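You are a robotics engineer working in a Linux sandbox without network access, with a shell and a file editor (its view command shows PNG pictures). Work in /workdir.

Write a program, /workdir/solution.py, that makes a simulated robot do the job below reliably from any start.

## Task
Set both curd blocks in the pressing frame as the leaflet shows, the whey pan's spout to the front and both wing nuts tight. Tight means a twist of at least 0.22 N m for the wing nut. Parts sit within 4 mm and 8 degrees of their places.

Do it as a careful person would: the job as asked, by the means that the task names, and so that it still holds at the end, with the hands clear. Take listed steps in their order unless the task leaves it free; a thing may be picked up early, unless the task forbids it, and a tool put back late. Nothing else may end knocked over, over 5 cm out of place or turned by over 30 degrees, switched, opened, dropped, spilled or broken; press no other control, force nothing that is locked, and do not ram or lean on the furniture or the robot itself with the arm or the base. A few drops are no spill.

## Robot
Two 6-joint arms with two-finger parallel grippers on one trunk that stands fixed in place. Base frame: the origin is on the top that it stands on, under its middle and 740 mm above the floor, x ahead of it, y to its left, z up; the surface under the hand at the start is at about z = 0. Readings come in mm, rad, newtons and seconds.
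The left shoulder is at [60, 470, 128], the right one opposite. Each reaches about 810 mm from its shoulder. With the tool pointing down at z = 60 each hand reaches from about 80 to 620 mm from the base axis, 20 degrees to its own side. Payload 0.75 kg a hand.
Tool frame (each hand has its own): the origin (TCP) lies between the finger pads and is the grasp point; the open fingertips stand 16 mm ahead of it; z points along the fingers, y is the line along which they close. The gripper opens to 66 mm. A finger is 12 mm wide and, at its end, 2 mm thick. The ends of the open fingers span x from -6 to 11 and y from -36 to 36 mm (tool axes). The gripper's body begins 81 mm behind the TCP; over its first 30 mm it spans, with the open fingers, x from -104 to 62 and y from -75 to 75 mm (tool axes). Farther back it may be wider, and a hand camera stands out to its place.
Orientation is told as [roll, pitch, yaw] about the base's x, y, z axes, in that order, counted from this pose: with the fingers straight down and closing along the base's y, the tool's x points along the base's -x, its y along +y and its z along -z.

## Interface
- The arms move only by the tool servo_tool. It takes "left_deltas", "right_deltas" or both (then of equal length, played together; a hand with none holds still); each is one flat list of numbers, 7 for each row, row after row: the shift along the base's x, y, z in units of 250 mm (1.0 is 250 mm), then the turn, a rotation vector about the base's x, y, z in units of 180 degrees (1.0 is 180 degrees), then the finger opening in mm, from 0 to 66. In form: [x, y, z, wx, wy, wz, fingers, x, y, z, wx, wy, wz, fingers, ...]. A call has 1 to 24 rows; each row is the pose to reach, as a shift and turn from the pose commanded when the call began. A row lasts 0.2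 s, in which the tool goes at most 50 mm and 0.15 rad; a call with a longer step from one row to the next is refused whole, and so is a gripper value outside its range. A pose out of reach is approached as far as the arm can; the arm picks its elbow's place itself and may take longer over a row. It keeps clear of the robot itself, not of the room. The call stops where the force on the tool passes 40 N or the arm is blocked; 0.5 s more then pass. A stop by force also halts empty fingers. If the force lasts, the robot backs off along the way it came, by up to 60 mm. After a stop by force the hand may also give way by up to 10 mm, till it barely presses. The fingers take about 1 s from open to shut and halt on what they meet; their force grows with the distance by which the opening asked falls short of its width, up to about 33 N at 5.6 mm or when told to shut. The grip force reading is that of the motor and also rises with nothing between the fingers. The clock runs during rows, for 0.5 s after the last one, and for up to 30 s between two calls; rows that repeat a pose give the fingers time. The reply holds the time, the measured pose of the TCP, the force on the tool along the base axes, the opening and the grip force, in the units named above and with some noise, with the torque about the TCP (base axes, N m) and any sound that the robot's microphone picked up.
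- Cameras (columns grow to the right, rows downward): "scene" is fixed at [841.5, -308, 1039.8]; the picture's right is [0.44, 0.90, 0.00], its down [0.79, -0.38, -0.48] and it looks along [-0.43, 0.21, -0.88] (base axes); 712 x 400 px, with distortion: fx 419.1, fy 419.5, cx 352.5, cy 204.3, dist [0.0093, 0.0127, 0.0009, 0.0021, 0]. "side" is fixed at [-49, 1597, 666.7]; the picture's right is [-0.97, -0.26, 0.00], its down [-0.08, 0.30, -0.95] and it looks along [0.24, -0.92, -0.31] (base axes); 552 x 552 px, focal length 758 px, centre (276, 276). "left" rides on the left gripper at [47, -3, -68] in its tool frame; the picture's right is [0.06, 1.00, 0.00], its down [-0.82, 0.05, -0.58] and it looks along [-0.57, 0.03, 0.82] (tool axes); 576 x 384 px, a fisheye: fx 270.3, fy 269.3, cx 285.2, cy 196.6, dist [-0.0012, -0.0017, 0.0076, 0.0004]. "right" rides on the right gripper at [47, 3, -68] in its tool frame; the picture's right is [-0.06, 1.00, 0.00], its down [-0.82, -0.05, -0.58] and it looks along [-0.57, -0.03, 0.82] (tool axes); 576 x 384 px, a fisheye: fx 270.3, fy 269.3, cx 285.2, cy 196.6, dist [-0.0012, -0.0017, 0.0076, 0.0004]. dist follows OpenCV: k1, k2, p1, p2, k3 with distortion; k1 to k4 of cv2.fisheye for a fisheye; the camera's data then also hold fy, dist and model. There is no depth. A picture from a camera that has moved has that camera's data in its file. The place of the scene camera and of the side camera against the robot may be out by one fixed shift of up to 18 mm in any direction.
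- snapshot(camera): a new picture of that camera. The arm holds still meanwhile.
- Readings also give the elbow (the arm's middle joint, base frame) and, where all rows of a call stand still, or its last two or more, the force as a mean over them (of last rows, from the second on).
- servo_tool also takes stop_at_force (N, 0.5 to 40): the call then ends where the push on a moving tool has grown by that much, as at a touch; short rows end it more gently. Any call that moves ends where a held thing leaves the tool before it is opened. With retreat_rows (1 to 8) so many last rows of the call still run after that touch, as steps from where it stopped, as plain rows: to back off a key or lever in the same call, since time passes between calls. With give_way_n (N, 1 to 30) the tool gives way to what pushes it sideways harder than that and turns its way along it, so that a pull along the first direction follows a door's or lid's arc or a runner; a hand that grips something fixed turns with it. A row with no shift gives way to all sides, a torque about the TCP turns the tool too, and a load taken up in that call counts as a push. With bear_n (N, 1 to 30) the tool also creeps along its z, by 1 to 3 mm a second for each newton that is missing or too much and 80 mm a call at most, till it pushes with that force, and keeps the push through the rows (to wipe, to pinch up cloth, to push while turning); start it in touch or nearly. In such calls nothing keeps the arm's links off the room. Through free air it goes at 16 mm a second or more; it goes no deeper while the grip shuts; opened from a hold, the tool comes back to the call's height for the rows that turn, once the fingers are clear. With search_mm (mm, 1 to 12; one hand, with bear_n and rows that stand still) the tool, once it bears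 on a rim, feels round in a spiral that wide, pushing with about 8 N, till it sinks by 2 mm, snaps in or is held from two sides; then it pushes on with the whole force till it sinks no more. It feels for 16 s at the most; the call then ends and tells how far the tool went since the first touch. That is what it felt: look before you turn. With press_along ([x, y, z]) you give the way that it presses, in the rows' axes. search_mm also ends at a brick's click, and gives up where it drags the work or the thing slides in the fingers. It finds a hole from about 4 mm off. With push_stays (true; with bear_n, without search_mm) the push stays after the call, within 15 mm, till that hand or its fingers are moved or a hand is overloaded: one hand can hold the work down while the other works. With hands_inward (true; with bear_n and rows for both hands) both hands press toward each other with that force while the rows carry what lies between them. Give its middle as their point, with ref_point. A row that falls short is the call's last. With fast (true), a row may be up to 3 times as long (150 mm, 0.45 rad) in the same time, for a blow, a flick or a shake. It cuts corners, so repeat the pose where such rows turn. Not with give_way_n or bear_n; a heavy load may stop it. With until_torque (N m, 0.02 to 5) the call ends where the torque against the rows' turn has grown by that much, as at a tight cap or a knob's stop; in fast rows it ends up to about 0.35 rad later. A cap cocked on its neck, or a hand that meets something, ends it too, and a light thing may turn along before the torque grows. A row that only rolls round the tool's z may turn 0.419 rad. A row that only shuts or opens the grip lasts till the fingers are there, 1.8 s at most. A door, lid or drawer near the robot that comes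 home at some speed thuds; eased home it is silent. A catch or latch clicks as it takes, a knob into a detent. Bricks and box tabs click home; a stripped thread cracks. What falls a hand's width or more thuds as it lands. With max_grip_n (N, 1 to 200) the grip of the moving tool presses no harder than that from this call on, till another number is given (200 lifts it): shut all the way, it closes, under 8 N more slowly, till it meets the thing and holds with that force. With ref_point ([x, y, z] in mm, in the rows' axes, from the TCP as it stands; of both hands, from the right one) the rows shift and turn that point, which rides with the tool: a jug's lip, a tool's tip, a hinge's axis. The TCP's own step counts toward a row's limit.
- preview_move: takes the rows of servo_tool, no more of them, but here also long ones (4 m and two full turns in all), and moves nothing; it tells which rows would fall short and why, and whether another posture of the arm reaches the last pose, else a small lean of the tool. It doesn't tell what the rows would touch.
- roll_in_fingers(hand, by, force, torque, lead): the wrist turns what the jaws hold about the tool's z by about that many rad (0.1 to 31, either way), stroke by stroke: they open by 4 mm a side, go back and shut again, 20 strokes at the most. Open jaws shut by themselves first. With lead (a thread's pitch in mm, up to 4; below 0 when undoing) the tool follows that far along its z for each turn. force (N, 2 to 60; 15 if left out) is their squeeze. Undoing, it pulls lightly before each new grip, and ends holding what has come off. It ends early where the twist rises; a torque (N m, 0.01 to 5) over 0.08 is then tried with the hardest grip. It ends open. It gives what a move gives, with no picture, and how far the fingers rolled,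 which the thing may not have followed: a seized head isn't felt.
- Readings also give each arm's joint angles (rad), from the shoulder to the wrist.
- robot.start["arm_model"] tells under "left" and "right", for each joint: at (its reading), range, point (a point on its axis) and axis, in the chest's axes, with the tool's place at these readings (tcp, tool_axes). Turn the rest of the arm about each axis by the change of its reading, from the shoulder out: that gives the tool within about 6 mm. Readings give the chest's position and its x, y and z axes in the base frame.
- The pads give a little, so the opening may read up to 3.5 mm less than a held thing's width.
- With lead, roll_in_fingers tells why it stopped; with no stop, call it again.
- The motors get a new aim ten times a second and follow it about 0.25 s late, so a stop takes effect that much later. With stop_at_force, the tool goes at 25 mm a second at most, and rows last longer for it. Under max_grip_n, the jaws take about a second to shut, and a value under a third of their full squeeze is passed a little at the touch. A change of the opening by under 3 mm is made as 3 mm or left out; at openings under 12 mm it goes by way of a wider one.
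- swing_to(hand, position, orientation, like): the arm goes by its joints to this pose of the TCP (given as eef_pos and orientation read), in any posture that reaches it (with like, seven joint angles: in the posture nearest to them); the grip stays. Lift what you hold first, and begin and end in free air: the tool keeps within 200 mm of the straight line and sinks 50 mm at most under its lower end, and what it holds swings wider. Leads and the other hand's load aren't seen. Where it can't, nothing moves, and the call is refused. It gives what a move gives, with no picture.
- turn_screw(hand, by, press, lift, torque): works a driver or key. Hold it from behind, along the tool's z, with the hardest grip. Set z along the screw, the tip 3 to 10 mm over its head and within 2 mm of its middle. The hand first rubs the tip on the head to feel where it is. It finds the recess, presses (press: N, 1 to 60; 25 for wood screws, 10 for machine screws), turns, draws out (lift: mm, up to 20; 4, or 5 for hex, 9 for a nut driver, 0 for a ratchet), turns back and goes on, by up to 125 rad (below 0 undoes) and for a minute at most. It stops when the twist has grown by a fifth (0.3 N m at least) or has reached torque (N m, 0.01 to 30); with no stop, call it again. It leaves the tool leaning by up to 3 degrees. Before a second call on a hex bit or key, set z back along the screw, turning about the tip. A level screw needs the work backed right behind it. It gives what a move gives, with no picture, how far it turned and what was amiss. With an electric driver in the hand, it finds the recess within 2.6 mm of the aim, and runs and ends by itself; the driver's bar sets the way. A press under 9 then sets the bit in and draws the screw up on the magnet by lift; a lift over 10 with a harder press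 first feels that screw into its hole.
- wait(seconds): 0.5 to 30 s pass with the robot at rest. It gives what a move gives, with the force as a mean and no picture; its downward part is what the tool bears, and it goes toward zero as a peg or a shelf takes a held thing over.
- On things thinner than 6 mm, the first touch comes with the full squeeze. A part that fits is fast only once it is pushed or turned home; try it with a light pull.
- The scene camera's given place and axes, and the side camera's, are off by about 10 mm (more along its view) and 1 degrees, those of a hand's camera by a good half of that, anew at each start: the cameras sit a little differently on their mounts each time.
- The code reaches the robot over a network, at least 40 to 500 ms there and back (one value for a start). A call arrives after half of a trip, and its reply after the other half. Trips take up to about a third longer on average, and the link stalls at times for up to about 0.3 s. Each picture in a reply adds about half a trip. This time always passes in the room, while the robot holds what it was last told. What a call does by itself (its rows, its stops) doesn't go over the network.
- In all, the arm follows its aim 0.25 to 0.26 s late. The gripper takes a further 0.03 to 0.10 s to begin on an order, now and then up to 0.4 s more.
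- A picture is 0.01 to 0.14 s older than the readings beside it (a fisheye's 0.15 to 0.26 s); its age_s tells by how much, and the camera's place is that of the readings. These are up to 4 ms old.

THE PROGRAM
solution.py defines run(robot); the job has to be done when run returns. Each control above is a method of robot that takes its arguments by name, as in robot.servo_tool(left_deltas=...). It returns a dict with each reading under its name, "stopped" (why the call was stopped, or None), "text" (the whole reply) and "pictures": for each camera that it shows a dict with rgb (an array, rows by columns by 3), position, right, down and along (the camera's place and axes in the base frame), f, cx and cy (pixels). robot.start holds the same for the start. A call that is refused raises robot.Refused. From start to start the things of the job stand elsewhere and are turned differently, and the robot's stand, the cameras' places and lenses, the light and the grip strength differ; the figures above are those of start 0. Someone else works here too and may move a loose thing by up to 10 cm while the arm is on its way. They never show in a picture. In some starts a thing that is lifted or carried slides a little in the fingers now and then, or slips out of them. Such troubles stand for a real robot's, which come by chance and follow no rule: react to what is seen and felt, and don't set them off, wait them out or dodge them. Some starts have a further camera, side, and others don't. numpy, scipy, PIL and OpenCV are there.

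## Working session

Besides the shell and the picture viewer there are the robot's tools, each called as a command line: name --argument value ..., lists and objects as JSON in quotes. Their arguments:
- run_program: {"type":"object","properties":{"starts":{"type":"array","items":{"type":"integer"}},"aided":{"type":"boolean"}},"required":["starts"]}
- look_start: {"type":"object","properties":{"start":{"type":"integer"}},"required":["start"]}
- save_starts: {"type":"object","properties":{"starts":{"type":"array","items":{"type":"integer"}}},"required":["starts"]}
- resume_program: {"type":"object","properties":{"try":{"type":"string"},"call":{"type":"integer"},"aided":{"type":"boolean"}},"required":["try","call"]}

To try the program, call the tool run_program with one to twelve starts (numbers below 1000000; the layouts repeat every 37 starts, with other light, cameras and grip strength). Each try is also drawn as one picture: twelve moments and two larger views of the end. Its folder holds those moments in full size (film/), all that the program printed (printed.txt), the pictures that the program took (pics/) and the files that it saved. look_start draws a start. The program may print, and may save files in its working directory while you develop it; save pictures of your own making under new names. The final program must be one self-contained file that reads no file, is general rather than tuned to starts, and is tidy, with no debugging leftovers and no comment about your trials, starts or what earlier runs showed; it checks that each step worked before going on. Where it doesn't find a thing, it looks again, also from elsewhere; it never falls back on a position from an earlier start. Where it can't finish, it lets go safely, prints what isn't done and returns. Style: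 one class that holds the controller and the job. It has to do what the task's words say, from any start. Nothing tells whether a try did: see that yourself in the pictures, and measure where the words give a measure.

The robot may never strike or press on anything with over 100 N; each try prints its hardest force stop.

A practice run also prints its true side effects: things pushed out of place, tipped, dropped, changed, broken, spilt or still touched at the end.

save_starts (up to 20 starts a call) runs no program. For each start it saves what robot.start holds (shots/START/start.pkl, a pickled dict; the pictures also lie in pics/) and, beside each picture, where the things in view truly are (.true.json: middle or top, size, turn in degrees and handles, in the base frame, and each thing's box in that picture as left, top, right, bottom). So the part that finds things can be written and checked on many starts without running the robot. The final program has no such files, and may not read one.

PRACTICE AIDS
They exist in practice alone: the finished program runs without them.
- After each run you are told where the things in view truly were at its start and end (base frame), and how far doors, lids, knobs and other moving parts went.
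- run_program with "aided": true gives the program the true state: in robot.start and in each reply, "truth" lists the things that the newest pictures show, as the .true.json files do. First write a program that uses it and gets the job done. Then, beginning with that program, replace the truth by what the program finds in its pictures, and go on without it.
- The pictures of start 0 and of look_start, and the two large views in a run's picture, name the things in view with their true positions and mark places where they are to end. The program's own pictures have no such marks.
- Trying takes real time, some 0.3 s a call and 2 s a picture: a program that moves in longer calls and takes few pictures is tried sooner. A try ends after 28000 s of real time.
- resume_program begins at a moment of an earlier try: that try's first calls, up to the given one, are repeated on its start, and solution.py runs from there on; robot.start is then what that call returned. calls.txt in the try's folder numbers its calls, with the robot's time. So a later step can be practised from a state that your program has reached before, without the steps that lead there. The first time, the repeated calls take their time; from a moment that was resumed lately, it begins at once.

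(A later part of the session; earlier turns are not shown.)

```bash
cd /workdir; cat src/6_skills.py src/8_job.py
```

```text
    # ------------------------------------------------------------ taking and putting

    def go(self, arm, tool, **options):
        """Moves to a pose by a free way; False if there is none."""
        legs = self.route(arm, nearest_posture(arm.side, tool))
        return bool(legs) and not self.travel(arm, *zip(legs, PACES), **options)

    def park(self, arm):
        rest = self.outlook(arm, 0, 200, 0, tilt=0)
        if np.linalg.norm(difference(rest, self.pose_of(arm))[:3]) > 40:
            self.go(arm, rest)

    def approach(self, arm, goal, check, opening=None):
        """Moves to the pose that goal() gives, with a halt for check() before the way down,
        on which the fingers take up the opening."""
        planned = nearest_posture(arm.side, goal())
        legs = self.route(arm, planned, opening)
        if not legs or self.travel(arm, *zip(legs[:2], PACES), hold=2) or not check():
            return False
        arm.fingers = opening or arm.fingers
        down = np.reshape(legs[2], (-1, 6)) + nearest_posture(arm.side, goal()) - planned
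        return not self.travel(arm, (down, PACES[2]), hold=2)

    def lift(self, arm, height):
        posture = nearest_posture(arm.side, shift(z=height) @ self.pose_of(arm))
        self.glide(arm, chain(arm.side, posture)[6], 8, hold=2)

    def settle(self, arm, goal, sideways, upright, tries, eye=None, **options):
        """Brings the tool to the pose that goal() gives, with a look from eye's camera before
        each correction. Tells whether it has come within these bounds."""
        for attempt in range(tries + 1):
            if eye:
                self.look(eye, arm.load)
            error = difference(goal(), self.pose_of(arm))
            spin, reach = error[3:], np.zeros((1, 3))
            if arm.load:
                reach = (carry(self.pose_of(arm.load), SOLES[arm.load.kind])
                         - self.pose_of(arm)[:3, 3])
            miss = error[:3] + np.cross(spin, reach)
            if (np.hypot(miss[:, 0], miss[:, 1]).max() < sideways
                    and np.abs(miss[:, 2]).max() < upright and np.linalg.norm(spin) < 0.03):
                return True
            if attempt == tries or self.glide(arm, goal(), 6, hold=2, **options):
                return False

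    def draw_clear(self, arm):
        """Slides the gripped thing out from under whatever it would catch on as it rises."""
        tool, around, load = self.pose_of(arm), self.surroundings(arm.load), self.load_points(arm)

        def merit(way):
            gap = 8
            for step in [shift(*way / 2)] + [shift(*way, up) for up in range(5, 41, 5)]:
                posture = solve_joints(arm.side, step @ tool)
                gap = self.room(arm.side, posture, arm.opening, around, gap, load, floor=-50)
            return gap - 0.05 * np.linalg.norm(way)

        if merit(np.zeros(2)) < 2:
            ways = [length * np.array([np.cos(angle), np.sin(angle)])
                    for length in (10, 20, 30) for angle in np.arange(12) * np.pi / 6]
            way = max([np.zeros(2), *ways], key=merit)
            self.glide(arm, shift(*way) @ tool, 4, hold=2, touching=True)

    def take(self, plan):
        """Picks the thing up; False if it is not as planned, or the grip misses it or lets it
        slide, in which case it is put back."""
        arm, thing, grip = plan.arm, plan.thing, plan.grip
        self.park(self.other(arm))
        thing.base = thing.base @ turn(Z_AXIS, plan.start)
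        expected = self.pose_of(thing)

        def goal(height=APPROACH):
            return shift(z=height) @ self.pose_of(thing) @ grip.tool

        def as_planned(near=False):
            self.drift(thing, 2, 0.04)
            shot = self.look(arm)
            outline = shot.seen.get(id(thing))
            if self.support(shot, thing) < 0.55 and (near or outline and outline.share > 0.5):
                thing.trust = 0
            self.discover(shot)
            moved = difference(self.pose_of(thing), expected)
            room = self.room(arm.side, solve_joints(arm.side, goal(0)), grip.opening,
                             self.surroundings(thing), 1)
            return (thing.trust > 0 and room > -1 and np.linalg.norm(moved[:3]) < 14
                    and np.linalg.norm(moved[3:]) < 0.25)

        if not (self.approach(arm, goal, as_planned, grip.opening) and as_planned(near=True)):
            return False
        self.settle(arm, goal, 2, 6, 2)
        if not self.glide(arm, goal(1), 8, hold=2):
            self.settle(arm, lambda: goal(0), 1.2, 1.5, 3)
            self.set_fingers(arm, 0, max_grip_n=HANDLING[thing.kind].force)
        if not max(grip.width - 5 - grip.give, 0.5 * grip.width) < arm.opening < grip.width + 3:
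            self.set_fingers(arm, grip.opening)
            self.lift(arm, APPROACH)
            return False
        origin = Record(on=thing.parent, place=self.local_pose(thing), play=8)
        self.hand_over(thing, arm)
        arm.load, arm.grip, arm.least_width, thing.fallen = thing, grip, 0.5 * arm.opening, False
        self.burden(arm, HANDLING[thing.kind].sag)
        self.loosen(thing, self.sway(thing))
        if origin.on is None:
            self.draw_clear(arm)
        self.lift(arm, APPROACH)
        self.look(arm, thing)
        pads = carry(inverse(self.local_pose(thing)), PAD_MIDDLE) - carry(grip.tool, PAD_MIDDLE)
        if np.linalg.norm(pads) > 7:
            self.lift(arm, min(expected[2, 3] - self.pose_of(thing)[2, 3], 0))
            self.release(arm, origin)
        return bool(arm.load)

    @staticmethod
    def burden(arm, sag):
        """Allows for a load that makes the shoulder sag by so much more, or less."""
        arm.leads[1:3] += sag * np.array([(-1, 0.4), (-0.4, 0.1)])
        arm.lead_doubt[1:3] += np.eye(2) * (0.25 * sag) ** 2

    def unload(self, arm, opening):
        thing, arm.load = arm.load, None
        thing.shape = SHAPES[thing.kind]
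        self.burden(arm, -HANDLING[thing.kind].sag)
        self.set_fingers(arm, opening)

    def off_seat(self, thing, seat):
        """How far the thing is from its seat: sideways, and upward at its highest end."""
        frame = inverse(self.seat_pose(seat)) @ self.pose_of(thing)
        return np.hypot(frame[0, 3], frame[1, 3]), carry(frame, SOLES[thing.kind])[:, 2].max()

    def way_home(self, seat):
        """The shift that would bring a seat on a loose part to its true place in the frame."""
        frame = self.pose_of(self.frame)
        x, y, _ = carry(inverse(frame), self.seat_pose(seat)[:3, 3])
        return frame[:3, :2] @ (-x, -wrapped(y, RING_Y))

    def target(self, seat, share):
        """The seat, shifted by up to a share of its play toward its true place in the frame."""
        if seat.on is None or seat.on is self.frame:
            return self.seat_pose(seat)
        way = self.way_home(seat)
        way = unit(way) * min(np.linalg.norm(way), share * seat.play)
        return shift(*way) @ self.seat_pose(seat)

    def viewpoints(self, arm, bar):
        """Poses of the tool from which its camera sees both ends of the held bar, best first."""
        bodies, number = self.bodies(arm), [id(thing) for thing in self.known()].index(id(bar))
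        frame, views = self.pose_of(bar), []
        marks = carry(frame, np.array([(0, y, 18) for y in (-124, -100, -70, 70, 100, 124)]))
        bounds = carry(frame, np.array(list(itertools.product((-18, 18), (-144, 144), (-20, 18)))))
        for angle, distance, height, tilt in itertools.product(
                np.radians(np.arange(0, 360, 12)), (170, 200, 230, 260), (40, 80), (-0.1, 0.15)):
            tool = (shift(*frame[:3, 3]) @ turn(Z_AXIS, angle) @ shift(-distance, 0, height)
                    @ turn(Y_AXIS, -tilt) @ DOWNWARD)
            cost = self.strain(arm, tool) + 2.5 * np.sin(angle) ** 4 + distance / 100
            camera = tool @ arm.mount
            eye = camera[:3, 3]
            if cost < np.inf and np.all(np.abs(unit(bounds - eye) @ camera[:3, :2]) < (0.72, 0.58)):
                fingers = [(FINGERS[side], tool @ shift(y=side * FULL_OPENING / 2))
                           for side in SIDES]
                hidden = (np.sum(cast(eye, unit(marks - eye), bodies)[1] != number)
                          + np.sum(cast(eye, unit(bounds - eye), fingers)[1] >= 0))
                views.append((cost + 0.5 * hidden, tool))
        return [tool for _, tool in sorted(views, key=lambda view: view[0])]

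    def post_witness(self, holder):
        """Sets the other hand to watch the bar, which hides the studs from the camera of the
        hand that holds it. Gives the arm that is to look."""
        arm, bar = self.other(holder), holder.load
        arm.fingers, around = FULL_OPENING, obstacles(self.bodies(arm))
        for tool in self.viewpoints(arm, bar):
            room = self.room(arm.side, solve_joints(arm.side, tool), FULL_OPENING, around, 30)
            if room >= 30 and self.go(arm, tool, hold=2):
                self.loosen(bar, np.r_[8 * self.local_pose(bar)[:3, 1], 0, 0, 0][:, None])
                return arm
        return holder

    def holding_pose(self, plan, height, share=0.25):
        """The pose of the tool that holds the thing so high over the place that it is offered to.
        A nut may lean a little for the arm to reach it."""
        seat, grip = plan.seat, inverse(self.local_pose(plan.thing))
        frame = (shift(*seat.play * plan.aside, height) @ self.target(seat, share)
                 @ turn(Z_AXIS, plan.end))
        return (reachable(plan.arm.side, frame, grip) if seat.threaded else frame) @ grip

    def in_reach(self, plan):
        tool = self.holding_pose(plan, plan.seat.rims[0])
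        return within_range(solve_joints(plan.arm.side, tool) - self.joint_errors(plan.arm))

    def centre_mould(self, plan):
        """The fall of a curd may shift its mould. The follower, held in the mould's mouth,
        pushes it back to its place."""
        arm, seat = plan.arm, plan.seat
        for _ in range(3):
            way = self.way_home(seat)
            if np.linalg.norm(way) < OFF_CENTRE:
                break
            home = shift(*way) @ self.holding_pose(plan, seat.drop + 4, 0)
            for tool in (shift(*unit(way) * seat.play) @ home, home):
                self.glide(arm, tool, 3, hold=2, touching=True)
            self.drift(seat.on, 1.5, 0)
            self.look(arm, plan.thing)

    def sinks_home(self, plan):
        """Lowers the held thing the rest of its way; False if something holds it up."""
        def goal():
            return self.holding_pose(plan, plan.seat.drop, 0.6)

        if plan.thing.kind == 'follower' and plan.seat.on:
            self.centre_mould(plan)
        if plan.seat.drop < plan.seat.rims[-1] - 6:
            self.settle(plan.arm, goal, 1.2, 1.5, 3, touching=True)
        return self.pose_of(plan.arm)[2, 3] - goal()[2, 3] < 5

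    def jiggle(self, arm, tool):
        """Moves the tool to a pose, and to and fro across it in one direction after another."""
        spots = [shift(JIGGLE * np.cos(angle), JIGGLE * np.sin(angle)) @ tool
                 for angle in np.arange(7) * 6 * np.pi / 7]
        legs = [([solve_joints(arm.side, spot)], 2.5) for spot in (tool, *spots, tool)]
        self.travel(arm, *legs, hold=2, touching=True)

    def pass_rim(self, plan, rim, eye):
        """Lines the held thing up over a rim and lowers it, in one place after another; True
        once it is past the rim, and after the last rim all the way down."""
        arm, thing, seat = plan.arm, plan.thing, plan.seat
        for aside in plan.aside + OFFERS:
            plan.aside = aside
            if not self.in_reach(plan):
                break
            self.glide(arm, self.holding_pose(plan, rim + 4.5), 6, hold=2,
                       touching=rim < seat.rims[0])
            self.settle(arm, lambda: self.holding_pose(plan, rim + 4), 0.45 * seat.play + 0.1,
                        2.5, 6, eye, touching=rim < seat.rims[0])
            for _ in range(2):
                if thing.kind == 'bar' and seat.on:
                    self.jiggle(arm, self.holding_pose(plan, rim - 3))
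                self.glide(arm, self.holding_pose(plan, max(rim - 6, seat.drop)), 4, hold=2,
                           touching=True)
                self.look(eye, thing)
                if self.off_seat(thing, seat)[1] < max(rim - 2.5, seat.drop + 2.8, seat.play):
                    if rim > seat.rims[-1] or self.sinks_home(plan):
                        return True
                    self.look(eye, thing)
        return False

    def put(self, plan):
        """Carries the held thing to its seat and lowers it into it; False if it does not go in."""
        arm, thing, seat = plan.arm, plan.thing, plan.seat

        def still_fits():
            self.loosen(thing, 0.5 * self.sway(thing))
            self.look(arm, thing)
            return self.in_reach(plan)

        plan.aside = np.zeros(2)
        if not self.approach(arm, lambda: self.holding_pose(plan, seat.rims[0] + 15), still_fits):
            return False
        eye = self.post_witness(arm) if thing.kind == 'bar' and seat.on else arm
        self.look(eye, thing)
        return all(self.pass_rim(plan, rim, eye) for rim in seat.rims)

    def lose(self, thing):
        """Notes that the thing is no longer where it was believed to be, and may have toppled."""
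        x, y, _ = carry(self.pose_of(thing), thing.shape.middle)
        self.admit(thing, shift(x, y), None, (1, 1, 0.1, 0, 0, 0))
        thing.trust, thing.fallen = 0, thing.kind in TOPPLING

    def rests_in(self, arm, thing, seat, left):
        """Looks whether the thing has dropped into the seat from the pose where it was left."""
        parent = seat.on and self.frame
        view = inverse(self.pose_of(parent))
        left, place = view @ left, view @ self.seat_pose(seat)
        yaw = wrapped(heading(left), thing.shape.period) if thing.shape.period else 0
        hidden = thing.kind == 'curd' and seat.on

        def suppose(frame):
            self.admit(thing, frame, parent, (0, 0, 0.4, 0.003, 0.003, 0))
            self.drift(thing, 1.5, 0.02)

        suppose(place if hidden else shift(*left[:2, 3], place[2, 3]) @ turn(Z_AXIS, yaw))
        thing.trust = 2
        if hidden and self.shows_curd(self.take_picture(arm), self.seat_pose(seat)):
            return True
        if hidden:
            suppose(left)
        shot = self.look(arm, thing, left)
        sideways, upward = self.off_seat(thing, seat)
        if (self.support(shot, thing, 0.45) > (0.25 if seat.on else 0.7)
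                and sideways < seat.play + 2.5 and upward < 4 and not hidden):
            return True
        thing.trust = 2 * bool(seat.on and self.support(shot, thing) > 0.6)
        return False

    def release(self, arm, seat):
        """Lets go over the seat, draws back and looks; True if the thing rests in the seat."""
        thing = arm.load
        self.unload(arm, arm.grip.opening)
        left = self.pose_of(thing)
        if thing.kind == 'curd' and seat.on:
            self.drift(seat.on, 1.5, 0)
        for height in (APPROACH + 10, 35):
            self.lift(arm, height)
            if self.rests_in(arm, thing, seat, left):
                return True
        if not thing.trust:
            self.lose(thing)
            self.discover(self.look(arm))
        return False

    def put_aside(self, arm):
        """Puts the held thing down on a free place on the table, letting it go a little above
        that if the fingertips are in the way."""
        self.park(self.other(arm))
        thing = arm.load
        grip = Record(tool=inverse(self.local_pose(thing)), opening=arm.grip.opening)
        around = self.surroundings(thing)
        rest = -max(lean(grip.tool @ DOWNWARD) - 1, 0) * (thing.kind in TOPPLING)
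        for drop, seat in itertools.product(
                (0, 3, 8), itertools.islice(self.free_seats(thing, rest), 20)):
            seat.rims, seat.drop = [drop], drop
            end = self.stance(arm, thing, seat.place, grip, (drop, drop + 15), around, 5)[1]
            if end is not None and self.put(Record(thing=thing, arm=arm, seat=seat, end=end)):
                self.release(arm, seat)
                return
        raise Stuck(f'there is no place to put the {thing.kind} down')

    # ------------------------------------------------------------ the job

    def look_around(self, arm, outlook):
        self.park(self.other(arm))
        arm.fingers = FULL_OPENING
        if self.go(arm, self.outlook(arm, *outlook), hold=2):
            if not arm.calibrated:
                arm.calibrated = self.calibrate_fingers(self.take_picture(arm))
            self.discover(self.look(arm))

    def search(self, things):
        """Looks for those of the things that are missing: near where they were, then all round."""
        views = [(arm, outlook) for outlooks in (MORE_OUTLOOKS, OUTLOOKS) for arm in self.arms
                 for outlook in outlooks]
        for thing in things:
            if thing.trust == 0:
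                views.sort(key=lambda view: np.linalg.norm(
                    carry(self.outlook(view[0], *view[1]), np.array([-90, 0, 270]))
                    - self.pose_of(thing)[:3, 3]))
        for arm, outlook in views:
            if any(thing.trust < 1 for thing in things):
                self.look_around(arm, outlook)
        missing = [thing.kind for thing in things if thing.trust < 1 and thing is not self.leaflet]
        if missing:
            raise Stuck('not found: ' + ', '.join(missing))

    def survey(self):
        """Calibrates the hands and finds all things, first with one hand, then with the other."""
        left, right = self.arms
        for arm in self.arms:
            posture = solve_joints(arm.side, self.outlook(arm, *OUTLOOKS[0]))
            self.travel(arm, ([posture], PACES[1]), hold=2)
            arm.calibrated = self.calibrate_fingers(self.take_picture(arm))
        self.doubt[right.offset.start, right.offset.start] = 0
        for outlook in OUTLOOKS:
            self.look_around(right, outlook)
        self.loosen_waist(right)
        for outlook in OUTLOOKS[::-1]:
            self.look_around(left, outlook)
        self.search(self.things)
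        frame = self.frame
        frame.base = frame.base @ turn(Z_AXIS, np.pi * round(heading(frame.base) / np.pi))

    def move(self, plan):
        """Takes the thing to the plan's seat; True if it rests there."""
        arm, thing, seat = plan.arm, plan.thing, plan.seat
        try:
            if not self.take(plan):
                return (bool(thing.parent and seat.on)
                        and self.rests_in(arm, thing, seat, self.pose_of(thing)))
            for _ in range(3 if seat.threaded else 1):
                if seat.threaded:
                    tool = self.seat_pose(seat) @ inverse(self.local_pose(thing))
                    plan.end = solve_joints(arm.side, tool)[5] + STROKE_END
                if self.put(plan) and (not seat.threaded or self.catch_thread(plan)):
                    return self.release(arm, seat)
            self.put_aside(arm)
        except Slipped:
            if self.off_seat(thing, seat)[0] < seat.play + 3:
                return self.release(arm, seat)
            self.lose(thing)
            self.unload(arm, FULL_OPENING)
            self.lift(arm, APPROACH)
            self.discover(self.look(arm))
        return False

    def install(self, kind, on, place):
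        """Gets a part of this kind into its seat, a place in the axes of the thing it rests on."""
        handling = HANDLING[kind]
        seat = Record(on=on, place=place, rims=handling.rims, drop=handling.drop,
                      play=handling.play, threaded=kind == 'nut')
        loose = [thing for thing in self.things
                 if thing.kind == kind and not any(thing is done for done in self.installed)]
        for _ in range(14):
            self.search(loose)
            wanted = [thing for thing in loose if thing.parent] or loose
            plan = self.plan(wanted, seat) or self.plan_clearing(wanted, seat)
            if plan is None:
                raise Stuck(f'the {kind} cannot be reached')
            thing = plan.thing
            thing.arm = plan.arm
            if not self.move(plan):
                thing.failures.append(plan)
                thing.fallen = thing.fallen or thing.kind in TOPPLING and len(thing.failures) > 1
            elif plan.seat is seat:
                self.installed.append(thing)
                return thing
            else:
                thing.failures = []
        raise Stuck(f'the {kind} does not go into its seat')

    def assemble(self):
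        """The leaflet's steps, in its order. The first nut is gone over again at the end, as the
        second may have drawn the bar down."""
        pan = self.install('pan', self.frame, shift(z=20))
        guide = self.install('guide', pan, shift(z=4))
        moulds = [self.install('mould', guide, shift(y=y)) for y in (RING_Y, -RING_Y)]
        for mould in moulds:
            self.install('curd', mould, shift(z=4))
        followers = [self.install('follower', mould, shift(z=50)) for mould in moulds]
        springs = [self.install('spring', follower, shift(z=12)) for follower in followers]
        for spring in springs:
            self.install('pad', spring, shift(z=32))
        self.install('bar', self.frame, shift(z=SHOULDER_Z))
        for side in SIDES:
            self.tighten(self.install('nut', self.frame, shift(0, side * STUD_Y, STUD_TOP - 3)))
        self.tighten(self.installed[-2])

    def stand_back(self, arm):
        """Puts down what the hand still holds, at worst on what is under it, and parks the arm."""
        if arm.load:
            with contextlib.suppress(Stuck, Slipped):
                self.put_aside(arm)
        if arm.load:
            with contextlib.suppress(Slipped):
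                drop = shift(z=-self.pose_of(arm.load)[2, 3])
                self.glide(arm, drop @ self.pose_of(arm), 4, stop_at_force=15)
            self.unload(arm, FULL_OPENING)
        self.park(arm)

    def run(self):
        try:
            self.survey()
            self.assemble()
        except (Stuck, self.robot.Refused) as trouble:
            left = [thing.kind for thing in self.things[2:]
                    if not any(thing is done for done in self.installed)]
            print(f'Not done, as {trouble}. Not in place: {", ".join(left) or "nothing"}. '
                  f'Wing nuts not tight: {2 - sum(thing.tight for thing in self.things)}.')
        for arm in self.arms:
            with contextlib.suppress(self.robot.Refused):
                self.stand_back(arm)
```

```bash
cd /workdir; head -c 29000 src/3_sight.py
```

```text
# ---------------------------------------------------------------- the controller

JOINT_ERROR = np.array([0.02, 0.01, 0.01, 0.05, 0.04, 0.05])
JOINT_SLACK = np.array([0.0015, 0.0015, 0.0015, 0.004, 0.004, 0.004])
MOUNT_ERROR = np.array([3.5, 3.5, 6, 0.008, 0.008, 0.008])
ROW_UNITS = np.array([250, 250, 250, np.pi, np.pi, np.pi])

# Where a hand looks round from: azimuth and radius from its shoulder, and roll.
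OUTLOOKS = ((0.45, 330, 0), (-0.2, 300, 0), (0.5, 170, 0), (1.3, 280, 0), (0.9, 360, 0))
MORE_OUTLOOKS = ((1.9, 170, 0), (0.65, 400, 0.6), (0.1, 400, -0.5), (-0.6, 190, 0),
                 (1.1, 170, -0.5))
TALLEST_PART = 68.0

# To count as found, the large things must show this share of their outline, with so many points
# on it, and so much of that must fit.
PROOF = {'frame': (0.45, 60, 0.72), 'leaflet': (0.5, 55, 0.86)}
PACES = (12, 36, 14)
APPROACH = 30.0
RELAY_COST, LEAN_COST = 1.5, 25.0

# Where a part is offered to its seat, one try after another, in units of its play.
OFFERS = 0.8 * np.array([(0, 0), (0, 0), (1, 0), (-1, 0), (0, 1), (0, -1)])

# A filled mould that stands farther than this from its place is pushed back.
OFF_CENTRE = 1.2

# The bar's holes catch on the studs; it is jiggled so far to each side while it rests there.
JIGGLE = 4.5

# A nut is turned by its wings, with the fingers half open like a fork. They turn freely by
# FORK_PLAY from square across the wings, and the wrist turns up to STROKE_END either way.
FORK_OPENING, FORK_PLAY, STROKE_END = 28.0, 0.75, 2.3
FORK = shift(z=24) @ turn(Z_AXIS, ACROSS) @ DOWNWARD
PITCH = 1.5
TIGHT_TWIST = 0.5


class Slipped(Exception):
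    """The held thing has left the fingers."""


class Stuck(Exception):
    """The job cannot go on."""


class CurdPress:
    """Sees, plans, moves the arms and does the job."""

    def __init__(self, robot):
        self.robot = robot
        blocks = (slice(first, first + 6) for first in itertools.count(0, 6))
        self.things = [Record(kind=kind, shape=form, block=next(blocks), base=None, parent=None,
                              trust=-1, fallen=False, tight=False, votes=0, failures=[])
                       for kind, form in SHAPES.items() for _ in range(form.count)]
        self.frame, self.leaflet, self.pan = self.things[:3]
        self.installed = []
        self.arms = [Record(kind='arm', side=side, offset=next(blocks), slack=next(blocks),
                            camera=Record(kind='camera', block=next(blocks)), joints=None,
                            table_colour=None, fingers=FULL_OPENING, load=None, calibrated=False,
                            adrift=True)
                     for side in SHOULDERS]
        size = next(blocks).start
        self.state, self.doubt = np.zeros(size), np.zeros((size, size))
        self.take_readings(robot.start)
        for arm in self.arms:
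            picture = robot.start['pictures'][arm.side]
            height, width = picture['rgb'].shape[:2]
            cells = np.stack(np.mgrid[:height:CELL, :width:CELL][::-1], -1) + (CELL - 1) / 2
            arm.rays = pixel_rays(picture, cells).reshape(-1, 3)
            arm.lit = np.linalg.norm(cells - (width / 2, height / 2), axis=2) < IMAGE_CIRCLE
            arm.mount = inverse(arm.reading) @ camera_frame(picture)
            axes = np.kron(np.eye(2), arm.mount[:3, :3])
            self.admit(arm.camera, arm.mount, arm, axes * MOUNT_ERROR)
            self.doubt[arm.offset, arm.offset] = np.diag(JOINT_ERROR ** 2)
            self.doubt[arm.slack, arm.slack] = np.diag(JOINT_SLACK ** 2)
            arm.aim, arm.leads = arm.reading, LEADS.copy()
            arm.lead_doubt = LEAD_DOUBT[:, None] ** 2 * np.eye(2)

    # ------------------------------------------------------------ the estimate

    def take_readings(self, reply):
        for arm in self.arms:
            joints = np.delete(reply[arm.side + '_joint angles'], 2) * JOINT_SIGNS[arm.side]
            if arm.joints is not None:
                self.loosen_arm(arm, np.abs(joints - arm.joints).sum())
            rotation = Rotation.from_euler('xyz', reply[arm.side + '_orientation']).as_matrix()
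            arm.reading = pose(reply[arm.side + '_eef_pos'], rotation) @ DOWNWARD
            arm.joints, arm.opening = joints, reply[arm.side + '_grip_width']
            arm.force = np.array(reply[arm.side + '_wrist_force'])
            arm.torque = np.array(reply[arm.side + '_torque'])

    def loosen_arm(self, arm, travel):
        """The play of the joints is forgotten as the arm moves."""
        kept = np.exp(-travel)
        self.state[arm.slack] *= kept
        self.doubt[arm.slack] *= kept
        self.doubt[:, arm.slack] *= kept
        self.doubt[arm.slack, arm.slack] += np.diag(JOINT_SLACK ** 2 * (1 - kept ** 2))

    def loosen_waist(self, arm):
        """Allows for an error of the arm's first joint, which would turn all that it has seen."""
        way = np.zeros(len(self.state))
        way[arm.offset.start] = JOINT_ERROR[0]
        for thing in self.known():
            lever = self.pose_of(thing)[:3, 3] - SHOULDERS[arm.side]
            way[thing.block] = np.r_[np.cross(Z_AXIS, lever), Z_AXIS] * JOINT_ERROR[0]
        self.doubt += np.outer(way, way)

    def admit(self, thing, base, parent, spread):
        """Starts the estimate of a thing anew, at the pose base in its parent's axes."""
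        thing.base, thing.parent = base, parent
        self.state[thing.block] = self.doubt[thing.block] = self.doubt[:, thing.block] = 0
        self.loosen(thing, spread)

    def loosen(self, thing, spread):
        """Adds doubt: six standard deviations, or a matrix with one likely change a column."""
        spread = np.diag(spread) if np.ndim(spread) == 1 else spread
        self.doubt[thing.block, thing.block] += spread @ spread.T

    def drift(self, thing, distance, angle):
        """Allows that the thing has slid and turned by about so much on what it rests on."""
        turns = thing.shape.period or toppled(thing.base)
        self.loosen(thing, (distance, distance, 0, 0, 0, angle if turns else 0))

    def hand_over(self, thing, parent):
        """From now on the thing rides with another parent; what is known of it is kept."""
        motion = self.influence(thing) - self.influence(parent)
        thing.base = inverse(self.pose_of(parent)) @ self.pose_of(thing)
        thing.parent, self.state[thing.block] = parent, 0
        change = np.eye(len(self.state))
        change[thing.block] = np.linalg.solve(self.influence(thing)[:, thing.block], motion)
        self.doubt = change @ self.doubt @ change.T

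    def known(self):
        return [thing for thing in self.things if thing.base is not None]

    def joint_errors(self, arm):
        return self.state[arm.offset] + self.state[arm.slack]

    def pose_of(self, item):
        """The true pose of a tool, a camera or a thing."""
        if item is None:
            return np.eye(4)
        if item.kind == 'arm':
            rest = inverse(chain(item.side, item.joints)[-1]) @ item.reading
            return chain(item.side, item.joints + self.joint_errors(item))[-1] @ rest
        return self.pose_of(item.parent) @ self.local_pose(item)

    def local_pose(self, thing):
        return nudged(thing.base, self.state[thing.block])

    def influence(self, item):
        """How each number of the state moves the item, as (motion at the origin, turn)."""
        result = np.zeros((6, len(self.state)))
        if item is not None and item.kind == 'arm':
            frames = chain(item.side, item.joints + self.joint_errors(item))
            result[:, item.offset] = result[:, item.slack] = joint_twists(frames)
        elif item is not None:
            result, parent = self.influence(item.parent), self.pose_of(item.parent)
            block = np.kron(np.eye(2), parent[:3, :3])
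            origin = carry(parent, self.local_pose(item)[:3, 3])
            block[:3, 3:] = cross_matrix(origin) @ block[3:, 3:]
            result[:, item.block] = block
        return result

    def other(self, arm):
        return self.arms[arm is self.arms[0]]

    def posture(self, arm):
        """The true joint angles."""
        return solve_joints(arm.side, arm.reading) + self.joint_errors(arm)

    def bodies(self, arm, without=None):
        """All that stands around this arm, as (shape, pose): the things, then the robot."""
        other = self.other(arm)
        links = chain(other.side, self.posture(other))
        return ([(thing.shape, self.pose_of(thing))
                 for thing in self.known() if thing is not without]
                + [(FINGERS[side], links[6] @ shift(y=side * other.opening / 2)) for side in SIDES]
                + [(PALM, links[6]), (LIMB, links[3]), (LIMB, links[1] @ shift(z=300)),
                   (FIXTURES, np.eye(4))])

    # ------------------------------------------------------------ sight

    def take_picture(self, arm):
        picture = self.robot.snapshot(camera=arm.side)['pictures'][arm.side]
        self.loosen_arm(arm, 0.03)
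        if arm.load and arm.load.kind == 'curd':
            arm.load.shape = squeezed_curd(arm.opening)
        shot = Record(arm=arm, lens=picture, image=picture['rgb'].astype(np.float32))
        self.mask_fingers(shot)
        features = colour_features(picture['rgb'])
        bare = self.free_cells(shot, 0)[0]
        if bare.sum() > 400 or arm.table_colour is None:
            arm.table_colour = np.median(features[CELL // 2::CELL, CELL // 2::CELL][bare], 0)
        shot.likely = likelihoods(features - arm.table_colour)
        shot.grey = unit(np.exp([arm.table_colour[1] + 0.1, 0, arm.table_colour[2] + 0.11]))
        return shot

    def cell_owners(self, shot, bodies):
        camera = self.pose_of(shot.arm.camera)
        owner = cast(camera[:3, 3], shot.arm.rays @ camera[:3, :3].T, bodies)[1]
        return owner.reshape(shot.arm.lit.shape)

    def free_cells(self, shot, height, without=None):
        """Which cells of the picture look onto the table past all that is known, and for each
        cell the place and the distance at which it meets this height."""
        taken = (self.cell_owners(shot, self.bodies(shot.arm, without)) >= 0).astype(np.uint8)
        camera = self.pose_of(shot.arm.camera)
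        rays = (shot.arm.rays @ camera[:3, :3].T).reshape(*taken.shape, 3)
        depth = (camera[2, 3] - height) / np.maximum(-rays[..., 2], 1e-3)
        spots = camera[:2, 3] + rays[..., :2] * depth[..., None]
        return shot.open & (cv2.dilate(taken, np.ones((3, 3))) == 0) & on_table(spots), spots, depth

    def mask_fingers(self, shot):
        tool, half = self.pose_of(shot.arm), shot.arm.opening / 2
        fingers = [(FINGERS[side], tool @ shift(y=side * half)) for side in SIDES]
        free = (self.cell_owners(shot, fingers) < 0) & shot.arm.lit
        shot.open = cv2.erode(free.astype(np.uint8), np.ones((3, 3)), borderValue=0) > 0

    def trace(self, shot, item, samples):
        """An outline in the picture from rows of point, tangent and outward direction."""
        view = inverse(self.pose_of(shot.arm.camera)) @ self.pose_of(item)
        points = samples[:, :3]
        pixels, along, out = (project(shot.lens, carry(view, points + 0.1 * way))
                              for way in (0, samples[:, 3:6], samples[:, 6:9]))
        normals = unit(along - pixels)[:, ::-1] * (1, -1)
        normals *= np.sign(((out - pixels) * normals).sum(1))[:, None]
        return Record(item=item, points=points, pixels=pixels, normals=normals,
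                      inner=samples[:, 9].astype(int), outer=np.full(len(points), TABLE))

    @staticmethod
    def select(outline, keep):
        for name in ('points', 'pixels', 'normals', 'inner', 'outer'):
            setattr(outline, name, getattr(outline, name)[keep])

    def finger_outline(self, shot):
        rows = []
        for side, (first, last, outward, count) in itertools.product(SIDES, FINGER_EDGES):
            along = unit(np.subtract(last, first))
            out = unit(np.cross(along, np.subtract(first, shot.arm.mount[:3, 3]))) * outward
            for point in np.linspace(first, last, count + 2)[1:-1] + (0, shot.arm.opening / 2, 0):
                rows.append(np.r_[np.r_[point, along, out] * np.tile((1, side, 1), 3), BLACK])
        return self.trace(shot, shot.arm, np.array(rows))

    def outlines(self, shot, items):
        """The outlines that the items should show, each point with the materials beside it."""
        if not items or items[0] is shot.arm:
            return [self.finger_outline(shot) for _ in items]
        camera, result = self.pose_of(shot.arm.camera), []
        for thing in items:
            eye = carry(inverse(self.pose_of(thing)), camera[:3, 3])
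            spacing = max(np.linalg.norm(eye - thing.shape.middle), 70) * 4 / shot.lens['f']
            pieces = [(silhouette(solid, eye, spacing), solid.material)
                      for solid in thing.shape.solids if solid.material != OTHER]
            samples = np.vstack([np.c_[piece, np.full(len(piece), material)]
                                 for piece, material in pieces])
            outline = self.trace(shot, thing, samples[samples[:, 2] < thing.shape.distinct])
            seen = in_view(shot, outline.pixels)
            outline.share = seen.sum() / max(len(seen), 1)
            self.select(outline, seen)
            result.append(outline)
        where = np.vstack([o.pixels[:, None] + o.normals[:, None] * [[-2.2], [-.8], [.8], [2.2]]
                           for o in result])
        rays = pixel_rays(shot.lens, where).reshape(-1, 3) @ camera[:3, :3].T
        cuts = np.cumsum([len(outline.points) for outline in result])[:-1]
        materials, owners = (np.split(a.reshape(-1, 4), cuts)
                             for a in cast(camera[:3, 3], rays, self.bodies(shot.arm)))
        numbers = [id(thing) for thing in self.known()]
        for outline, material, owner in zip(result, materials, owners):
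            outline.outer = material[:, 3]
            self.select(outline, (owner[:, 1] == numbers.index(id(outline.item)))
                        & (material[:, 0] == outline.inner) & (material[:, 1] == outline.inner)
                        & (material[:, 2] == outline.outer) & (outline.outer != outline.inner)
                        & ~np.isin([outline.inner, outline.outer], (WHITE, CREAM)).all(0))
        return [outline for outline in result if len(outline.points) >= 6]

    def linearise(self, shot, outline):
        """The outline's pixels now, how they change with a relative twist, and its distances."""
        camera = self.pose_of(shot.arm.camera)
        world = carry(self.pose_of(outline.item), outline.points)
        local = carry(inverse(camera), world)
        pixels = project(shot.lens, local)
        slopes = (project(shot.lens, local[:, None] + 0.01 * camera[:3, :3]) - pixels[:, None])
        slopes = slopes.transpose(0, 2, 1) * 100
        slopes = np.concatenate([slopes, np.cross(world[:, None], slopes)], 2)
        return pixels, slopes, np.linalg.norm(local, axis=1)

    def sweep(self, shot, outlines, doubt):
        """Tries a grid along the three widest directions of doubt and moves the estimate to the
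        best fit. Gives the doubt that is left and that fit, or None if there is no need."""
        camera = self.influence(shot.arm.camera)
        slopes = np.vstack([self.linearise(shot, o)[1] @ (self.influence(o.item) - camera)
                            for o in outlines])
        columns = [np.concatenate([getattr(outline, name) for outline in outlines])
                   for name in ('pixels', 'normals', 'inner', 'outer')]
        pick = np.nonzero((columns[2] != SHINY) & (columns[3] != SHINY))[0]
        if len(pick) < 10:
            return None
        pick = pick[::len(pick) // 140 + 1]
        pixels, normals, inner, outer = (column[pick] for column in columns)
        slopes = slopes[pick].reshape(-1, len(self.state))
        variances, modes = np.linalg.eigh(slopes @ doubt @ slopes.T)
        peaks = np.linalg.norm(modes.reshape(len(pixels), 2, -1), axis=1).max(0)
        widths = np.sqrt(np.maximum(variances, 0)) * peaks
        top = np.argsort(-widths)[:3]
        if widths[top[0]] < 2.5:
            return None
        steps = np.maximum(widths[top] * 0.28, 3.5)
        counts = np.rint(2.8 * widths[top] / steps)
        grid = np.array(list(itertools.product(*(np.arange(-n, n + 1) for n in counts)))) * steps
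        grid = grid[np.linalg.norm(grid / (widths[top] + 0.1), axis=1) < 3.5]
        moved = (grid @ (modes[:, top] / peaks[top]).T).reshape(len(grid), -1, 2) + pixels
        score = 0
        for side in SIDES:
            where = moved + side * normals * (2.5 if side < 0 else 0.5 * steps[0] + 1)
            score = score + side * contrast(shot, outer, inner, where) / 4
        if outlines[0].item is not shot.arm:
            score = score * in_view(shot, moved)
        score = score.mean(1)
        best = np.argmax(score * (1 - 0.01 * ((grid / (widths[top] + 0.1)) ** 2).sum(1)))
        rows = (modes[:, top] * peaks[top]).T @ slopes
        gain = doubt @ rows.T / (widths[top] ** 2 + (0.5 * steps) ** 2)
        self.state = self.state + gain @ grid[best] * (1 + (0.5 * steps / widths[top]).min() ** 2)
        return doubt - gain @ rows @ doubt, score[best]

    def solve(self, shot, outlines, prior, tolerance):
        """One step of the Kalman update from matched edges; gives the doubt that is left."""
        camera = self.influence(shot.arm.camera)
        information, pull = np.zeros_like(self.doubt), np.zeros_like(self.state)
        for outline in outlines:
            pixels, slopes, distances = self.linearise(shot, outline)
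            miss = ((pixels - outline.found) * outline.normals).sum(1)
            across = (slopes * outline.normals[..., None]).sum(1)
            noise = np.hypot(0.6, 0.25 * shot.lens['f'] / distances)
            if outline.item is not shot.arm:
                noise = np.hypot(noise, outline.item.shape.ragged * across[:, 2])
            trust = np.clip((outline.score - 0.15) / 0.35, 0, 1)
            weight = trust / noise ** 2 / (1 + (miss / (noise * tolerance)) ** 2) ** 1.5
            weight[outline.inner == SHINY] *= 0.4
            sure = (outline.inner != SHINY) & (outline.outer != SHINY)
            outline.count = sure.sum()
            outline.support = trust[sure & (np.abs(miss) < 2.2 * noise)].sum() / max(sure.sum(), 1)
            # A whole outline may be shifted or swollen a little by light and blur.
            rows = np.c_[across, outline.normals, noise]
            square, slope = rows.T @ (rows * weight[:, None]), rows.T @ (weight * miss)
            shared = square[:6, 6:] @ np.linalg.inv(square[6:, 6:] + np.diag((12., 12., 4.)))
            square, slope = square[:6, :6] - shared @ square[6:, :6], slope[:6] - shared @ slope[6:]
            motion = self.influence(outline.item) - camera
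            information += motion.T @ square @ motion
            pull += motion.T @ (square @ motion @ (self.state - prior) - slope)
        doubt = np.linalg.solve(np.eye(len(prior)) + self.doubt @ information, self.doubt)
        self.state = prior + doubt @ pull
        return (doubt + doubt.T) / 2

    def fit(self, shot, items, least=0.4):
        """Fits the items to the picture, and keeps what those with enough support tell.
        Gives their outlines, each with its support."""
        prior, doubt = self.state.copy(), self.doubt
        outlines = self.outlines(shot, items)
        for _ in range(5):
            swept = self.sweep(shot, outlines, doubt) if outlines else None
            if swept is None:
                break
            doubt, outlines = swept[0], self.outlines(shot, items)
        for reach in (6, 3, 2):
            if reach < 6:
                outlines = self.outlines(shot, items)
            for outline in outlines:
                match_edges(shot, outline, reach)
            for tolerance in (reach * 0.8, reach * 0.6):
                self.solve(shot, outlines, prior, tolerance)
        self.solve(shot, outlines, prior, 1.2)
        self.doubt = self.solve(shot, [o for o in outlines if o.support >= least], prior, 1.2)
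        return outlines

    def sway(self, thing):
        """The ways in which a thing may have moved, one a column: by 1 mm, or tipping by as much.
        A thing that is held tips most easily about the fingers' pads."""
        frame = self.local_pose(thing)
        axes, pivot = frame[:3, :3].T * 0.025, carry(frame, thing.shape.middle)
        if thing.parent is not None and thing.parent.kind == 'arm':
            across = np.cross(Y_AXIS, frame[:3, 2])
            axes, pivot = [0.02 * Y_AXIS, 0.008 * across, 0.015 * frame[:3, 2]], PAD_MIDDLE
        spins = [np.r_[np.cross(axis, frame[:3, 3] - pivot), axis]
                 for axis in axes[:3 if thing.shape.period else 2]]
        return np.c_[np.eye(6)[:, :3], np.transpose(spins)]

    def fit_best(self, shot, cases, judge, enough):
        """Fits all things for each case, a handicap and a function that prepares the estimate,
        until judge() finds a fit good enough. Keeps the best."""
        best, before = None, (self.state, self.doubt, [thing.base for thing in self.things])

        def restore(state, doubt, bases):
            self.state, self.doubt = state.copy(), doubt.copy()
            for thing, base in zip(self.things, bases):
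                thing.base = base

        for handicap, prepare in cases:
            restore(*before)
            prepare()
            parts = [thing for thing in self.known() if thing is not self.leaflet]
            shot.seen = {id(outline.item): outline for outline in self.fit(shot, parts)}
            score = judge() - handicap
            if best is None or score > best[0]:
                best = score, shot.seen, self.state, self.doubt, [t.base for t in self.things]
            if score > enough:
                break
        shot.seen = best[1]
        restore(*best[2:])

    def look(self, arm, watched=None, elsewhere=None):
        """Takes a picture and updates the estimate; shot.seen tells how well each thing fits.
        A watched thing may have been jolted, or, if the fit is much better, lie at the pose
        elsewhere. Otherwise, where nothing fits, the arm may be other than believed."""
        shot = self.take_picture(arm)
        for thing in self.known():
            if thing.kind in HANDLING:
                self.drift(thing, 0.1, 0.001)

        def jolt():
            if elsewhere is not None:
                self.admit(watched, elsewhere, watched.parent, np.zeros(6))
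            self.loosen(watched, 4 * self.sway(watched))

        def unsettle():
            self.doubt[arm.offset, arm.offset] += np.diag(JOINT_ERROR / 2) ** 2

        def agreement():
            supports = [o.support for o in shot.seen.values() if o.count > 12 and o.item.trust > 0]
            return np.mean(supports) if len(supports) > 1 else 1.0

        if watched:
            cases = [(0, tuple), (0.15 if elsewhere is None else 0.3, jolt)]
            self.fit_best(shot, cases, lambda: self.support(shot, watched, 0.45), 0.92)
        else:
            self.fit_best(shot, [(0, tuple), (0.25, unsettle)], agreement, 0.5)
        for outline in shot.seen.values():
            thing = outline.item
            if thing.parent is None and outline.count > 12:
                if outline.support > 0.75:
                    thing.trust = min(thing.trust + 1, 3)
                elif outline.support < 0.5 and outline.share > 0.4:
                    thing.trust = max(thing.trust - (2 if outline.share > 0.8 else 1), 0)
        if self.pan.parent is None and self.support(shot, self.pan) > 0.45:
            self.check_spout(shot)
        return shot

    def check_spout(self, shot):
        """Counts votes on which side of the pan shows its spout, and turns its model to suit."""
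        pan, camera = self.pan, self.pose_of(shot.arm.camera)
        marks = np.array(list(itertools.product((-70, -64, -58, 58, 64, 70), (-4, 4), [2])))
        points = carry(self.pose_of(pan), marks)
        pixels = project(shot.lens, carry(inverse(camera), points))
        clear = cast(camera[:3, 3], unit(points - camera[:3, 3]), self.bodies(shot.arm, pan))[1] < 0
        votes = -np.sign(marks[:, 0]) * contrast(shot, STEEL, TABLE, pixels)
        pan.votes += votes[clear & in_view(shot, pixels)].sum()
        if pan.votes < -3:
            pan.base, pan.votes = pan.base @ turn(Z_AXIS, np.pi), -pan.votes

    def shows_curd(self, shot, seat):
        """Whether a curd's top shows at this pose in a mould, brighter than the wall behind it."""
        view = inverse(self.pose_of(shot.arm.camera)) @ seat
        x, y, _ = -inverse(view)[:3, 3]
        angles = np.arctan2(y, x) + np.linspace(-1, 1, 9)
        way = np.c_[np.cos(angles), np.sin(angles), 0 * angles]
        pixels = project(shot.lens, carry(view, np.array([10 * way + (0, 0, 46),
                                                          27 * way + (0, 0, 52)])))
        column, row = pixels[:, in_view(shot, pixels).all(0)].T.astype(int)
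        light = np.log(shot.image[row, column].sum(2) + 1)
        return len(light) > 2 and np.median(light[:, 0] - light[:, 1]) > 0.1

    def calibrate_fingers(self, shot):
        """Finds where the camera sits on the hand from where the fingers show."""
        outlines = self.fit(shot, [shot.arm], 0.5)
        self.mask_fingers(shot)
        return outlines[0].support >= 0.5

    def blobs(self, shot, thing):
        """Patches of the thing's material that no other thing explains, as points on the table."""
        form = thing.shape
        own = shot.likely[form.solids[0].material]
        rivals = shot.likely[[TABLE, OTHER]].sum(0) + 0.15 * shot.likely[WOOD:SHINY].sum(0)
        chance = own / (own + rivals)
        chance = cv2.resize(chance, shot.open.shape[::-1], interpolation=cv2.INTER_AREA)
        free, spots, depth = self.free_cells(shot, form.solids[0].middle[2], thing)
        free &= (chance > 0.4) & (depth < 560 + form.size)
        labels = cv2.connectedComponents(free.astype(np.uint8))[1]
        areas = np.bincount(labels.ravel(), ((depth * CELL / shot.lens['f']) ** 2).ravel())
        return [spots[labels == label] for label in np.argsort(-areas)
                if label and 0.15 < areas[label] / form.size ** 2 < 14][:6]

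    @staticmethod
    def guesses(thing, spots, rest):
        """Poses in which the thing could lie on a patch, toppled by the angle rest."""
        form, centred = thing.shape, shift(*-thing.shape.middle[:2])
        if rest:
            yaws, centred = np.arange(12 if rest < 3 else 1) * np.pi / 6, resting(thing.kind, rest)
        elif thing.kind == 'leaflet':
            foot = spots[:, 0] < np.percentile(spots[:, 0], 3) + 40
            yaws, spots = [-0.2, 0, 0.2], spots[foot] + (76, 0)
        elif form.size < 50 or not form.period:
            yaws = np.arange(0, form.period or 0.1, np.pi / 6)
        else:
            axis = np.linalg.eigh(np.cov(spots.T))[1][:, 0]
            yaws = np.arctan2(axis[1], axis[0]) + np.arange(0, form.period, np.pi / 2)
        return [shift(*spots.mean(0)) @ turn(Z_AXIS, yaw) @ centred for yaw in yaws]

    @staticmethod
    def ambiguous(thing):
        """Whether a wrong pose may fit the thing nearly as well as the right one: it may have
        toppled, or most of its outline runs along its length."""
        return thing.fallen or thing.kind == 'bar'

    def try_patch(self, shot, thing, spots):
        """Takes the thing to lie on the patch if its outline fits there better than before."""
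        state, doubt, before = self.state.copy(), self.doubt.copy(), (thing.base, thing.parent)
        width, starts = max(0.25 * thing.shape.size, 0.5 * spots.std(0).max()), []

        def suppose(guess):
            self.state, self.doubt = state.copy(), doubt.copy()
            self.admit(thing, guess, None, (0, 0, 0.1, 0.002, 0.002, 0))
            self.drift(thing, width, 0.15)

        for rest in [0, *(TOPPLING[thing.kind].rests if thing.fallen else ())]:
            ranking = []
            for guess in self.guesses(thing, spots, rest):
                suppose(guess)
                outlines = self.outlines(shot, [thing])
                swept = self.sweep(shot, outlines, self.doubt) if outlines else None
                if swept is not None and swept[1] > 0.2:
                    ranking.append((swept[1], self.pose_of(thing)))
            starts += [guess for _, guess in sorted(ranking, key=lambda entry: -entry[0])[:3]]
        best, (share, count, least) = None, PROOF.get(thing.kind, (0.7, 12, 0.72))
        least = max(least, self.support(shot, thing) + (0.04 if self.ambiguous(thing) else 0.15))
        for guess in starts:
            suppose(guess)
            for outline in self.fit(shot, [thing]):
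                if (outline.share > share and outline.cou
```

```bash
cd /workdir; tail -c +29001 src/3_sight.py; cat dev/build.py; cat dev/look.py; head -c 1500 runs/044_start77/calls.txt; wc runs/044_start77/calls.txt; ls runs/044_start77/pics | wc -l
```

```text
nt > count and outline.support > least
                        and on_table(self.pose_of(thing)[:2, 3])):
                    best, least = (outline, self.state, self.doubt, guess), outline.support
        if best is None:
            self.state, self.doubt, (thing.base, thing.parent) = state, doubt, before
            return False
        shot.seen[id(thing)], self.state, self.doubt, thing.base = best
        thing.trust, thing.votes = 2 if thing is self.leaflet else 1, 0
        return True

    @staticmethod
    def support(shot, thing, unseen=0.0):
        """What share of the thing's outline the picture bears out."""
        return shot.seen[id(thing)].support if id(thing) in shot.seen else unseen

    def discover(self, shot):
        """Seeks in the picture the things whose places are not known or not confirmed."""
        tried = set()
        for thing in sorted(self.things, key=lambda thing: thing.trust):
            doubted = thing.trust < 2 and self.support(shot, thing) < 0.7
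            if self.ambiguous(thing) and thing.parent is None and id(thing) in shot.seen:
                doubted = self.support(shot, thing) < 0.95
            if doubted and (thing.kind, thing.fallen) not in tried:
                patches = self.blobs(shot, thing)
                if not any(self.try_patch(shot, thing, spots) for spots in patches):
                    tried.add((thing.kind, thing.fallen))

# python build.py            -> dev/sol.py
# python build.py final      -> solution.py (clean)
# python build.py rec ex5 [more] [@run:call]  -> solution.py with hooks (and a checkpoint to resume from)
import glob,sys,pickle,base64,zlib
src=''.join(open(f).read() for f in sorted(glob.glob('/workdir/src/[0-9]_*.py')))
open('/workdir/dev/sol.py','w').write(src)
if len(sys.argv)>1:
    extra=''
    for a in sys.argv[1:]:
        if a[0]=='@':
            run,call=a[1:].split(':');pts=pickle.load(open(glob.glob(f'/workdir/runs/{run}*/notes.pkl')[0],'rb'))[1]
            extra+='\nRESUME=(%d,%r)\n'%(int(call),base64.b64encode(zlib.compress(pts[int(call)])))
        elif a!='final': extra+='\n\n'+open('/workdir/dev/'+a+'.py').read()
    open('/workdir/solution.py','w').write(src+extra)
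# python look.py run n1 n2 ... [s=scale] [crop=x0,y0,x1,y1] : draws the fits of these looks
from viz import *
import sys,glob
opt=dict(a.split('=') for a in sys.argv[2:] if '=' in a);sc=float(opt.get('s',1));ims=[]
for a in [a for a in sys.argv[1:] if '=' not in a]:
    if '_' in a:
        run='/workdir/runs/'+a.replace('_','_start');log=pickle.load(open(run+'/log.pkl','rb'));notes,pts=pickle.load(open(run+'/notes.pkl','rb'));first=max(pts)-(len(log)-1);continue
    n=int(a)
    while log[n-first][0]!='snapshot': n-=1
    name,kw,rep=log[n-first];im=unpack(rep)['pictures'][kw['camera']]['rgb']
    if sc!=1: im=cv2.resize(im,None,fx=sc,fy=sc,interpolation=cv2.INTER_CUBIC)
    if n in notes and 'raw' not in opt:
        for kind,sup,px,found,nor,score in notes[n]['out']:
            for u,w,d in zip(px,score,((px-found)*nor).sum(1)): cv2.circle(im,tuple(int(x) for x in((u+.5)*sc-.5)*8),6,(255,0,0) if w<.25 else (0,255,0) if abs(d)<1 else (255,0,255),-1,cv2.LINE_AA,3)
    im=np.ascontiguousarray(im[::-1,::-1])
    if 'crop' in opt: x0,y0,x1,y1=(int(int(v)*sc) for v in opt['crop'].split(','));im=np.ascontiguousarray(im[y0:y1,x0:x1])
    cv2.putText(im,str(n),(5,18),0,.6,(255,255,0),2);ims.append(im)
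save('look',tile(ims,int(opt.get('cols',2 if len(ims)>1 else 1))))
1 0.9 s swing_to
2 3.7 s servo_tool
3 3.9 s snapshot
4 5.2 s swing_to
5 8.8 s servo_tool
6 9.1 s snapshot
7 12.0 s servo_tool
8 13.7 s servo_tool
9 14.0 s snapshot
10 19.5 s servo_tool
11 19.8 s snapshot
12 24.4 s servo_tool
13 24.7 s snapshot
14 29.5 s servo_tool
15 29.8 s snapshot
16 33.4 s servo_tool
17 33.7 s snapshot
18 37.7 s servo_tool
19 41.5 s servo_tool
20 41.7 s snapshot
21 44.0 s swing_to
22 46.7 s servo_tool
23 47.0 s snapshot
24 50.9 s servo_tool
25 51.2 s snapshot
26 54.9 s servo_tool
27 55.1 s snapshot
28 58.6 s servo_tool
29 58.8 s snapshot
30 63.3 s servo_tool
31 63.6 s snapshot
32 66.7 s servo_tool
33 67.1 s snapshot
34 70.0 s servo_tool
35 71.6 s servo_tool
36 73.0 s servo_tool
37 75.7 s servo_tool
38 76.0 s snapshot
39 82.4 s servo_tool
40 84.2 s servo_tool
41 84.5 s snapshot
42 89.1 s servo_tool
43 89.3 s snapshot
44 92.3 s servo_tool
45 92.6 s snapshot
46 94.7 s servo_tool
47 95.0 s snapshot
48 97.2 s servo_tool
49 97.5 s snapshot
50 100.6 s servo_tool
51 100.8 s snapshot
52 103.0 s servo_tool
53 104.4 s servo_tool
54 107.2 s servo_tool
55 107.5 s snapshot
56 113.8 s servo_tool
57 115.2 s servo_tool
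58 115.5 s snapshot
59 119.0 s servo_tool
60 119.2 s snapshot
61 122.1 s servo_tool
62 123.8 s servo_tool
63 126.4 s servo_tool
64 126.7 s snapshot
65 132.7 s servo_tool
66 133.0 s snapshot
67 134.3 s swing_to
68 138.7 s servo_tool
69 139.0 s snapshot
70 141.5 s servo_tool
71 141.8 s snapshot
72 143.7 s servo_tool
73 144.0 s snapshot
74 145.9 s servo_tool
75 1015  4060 22805 runs/044_start77/calls.txt
856
```

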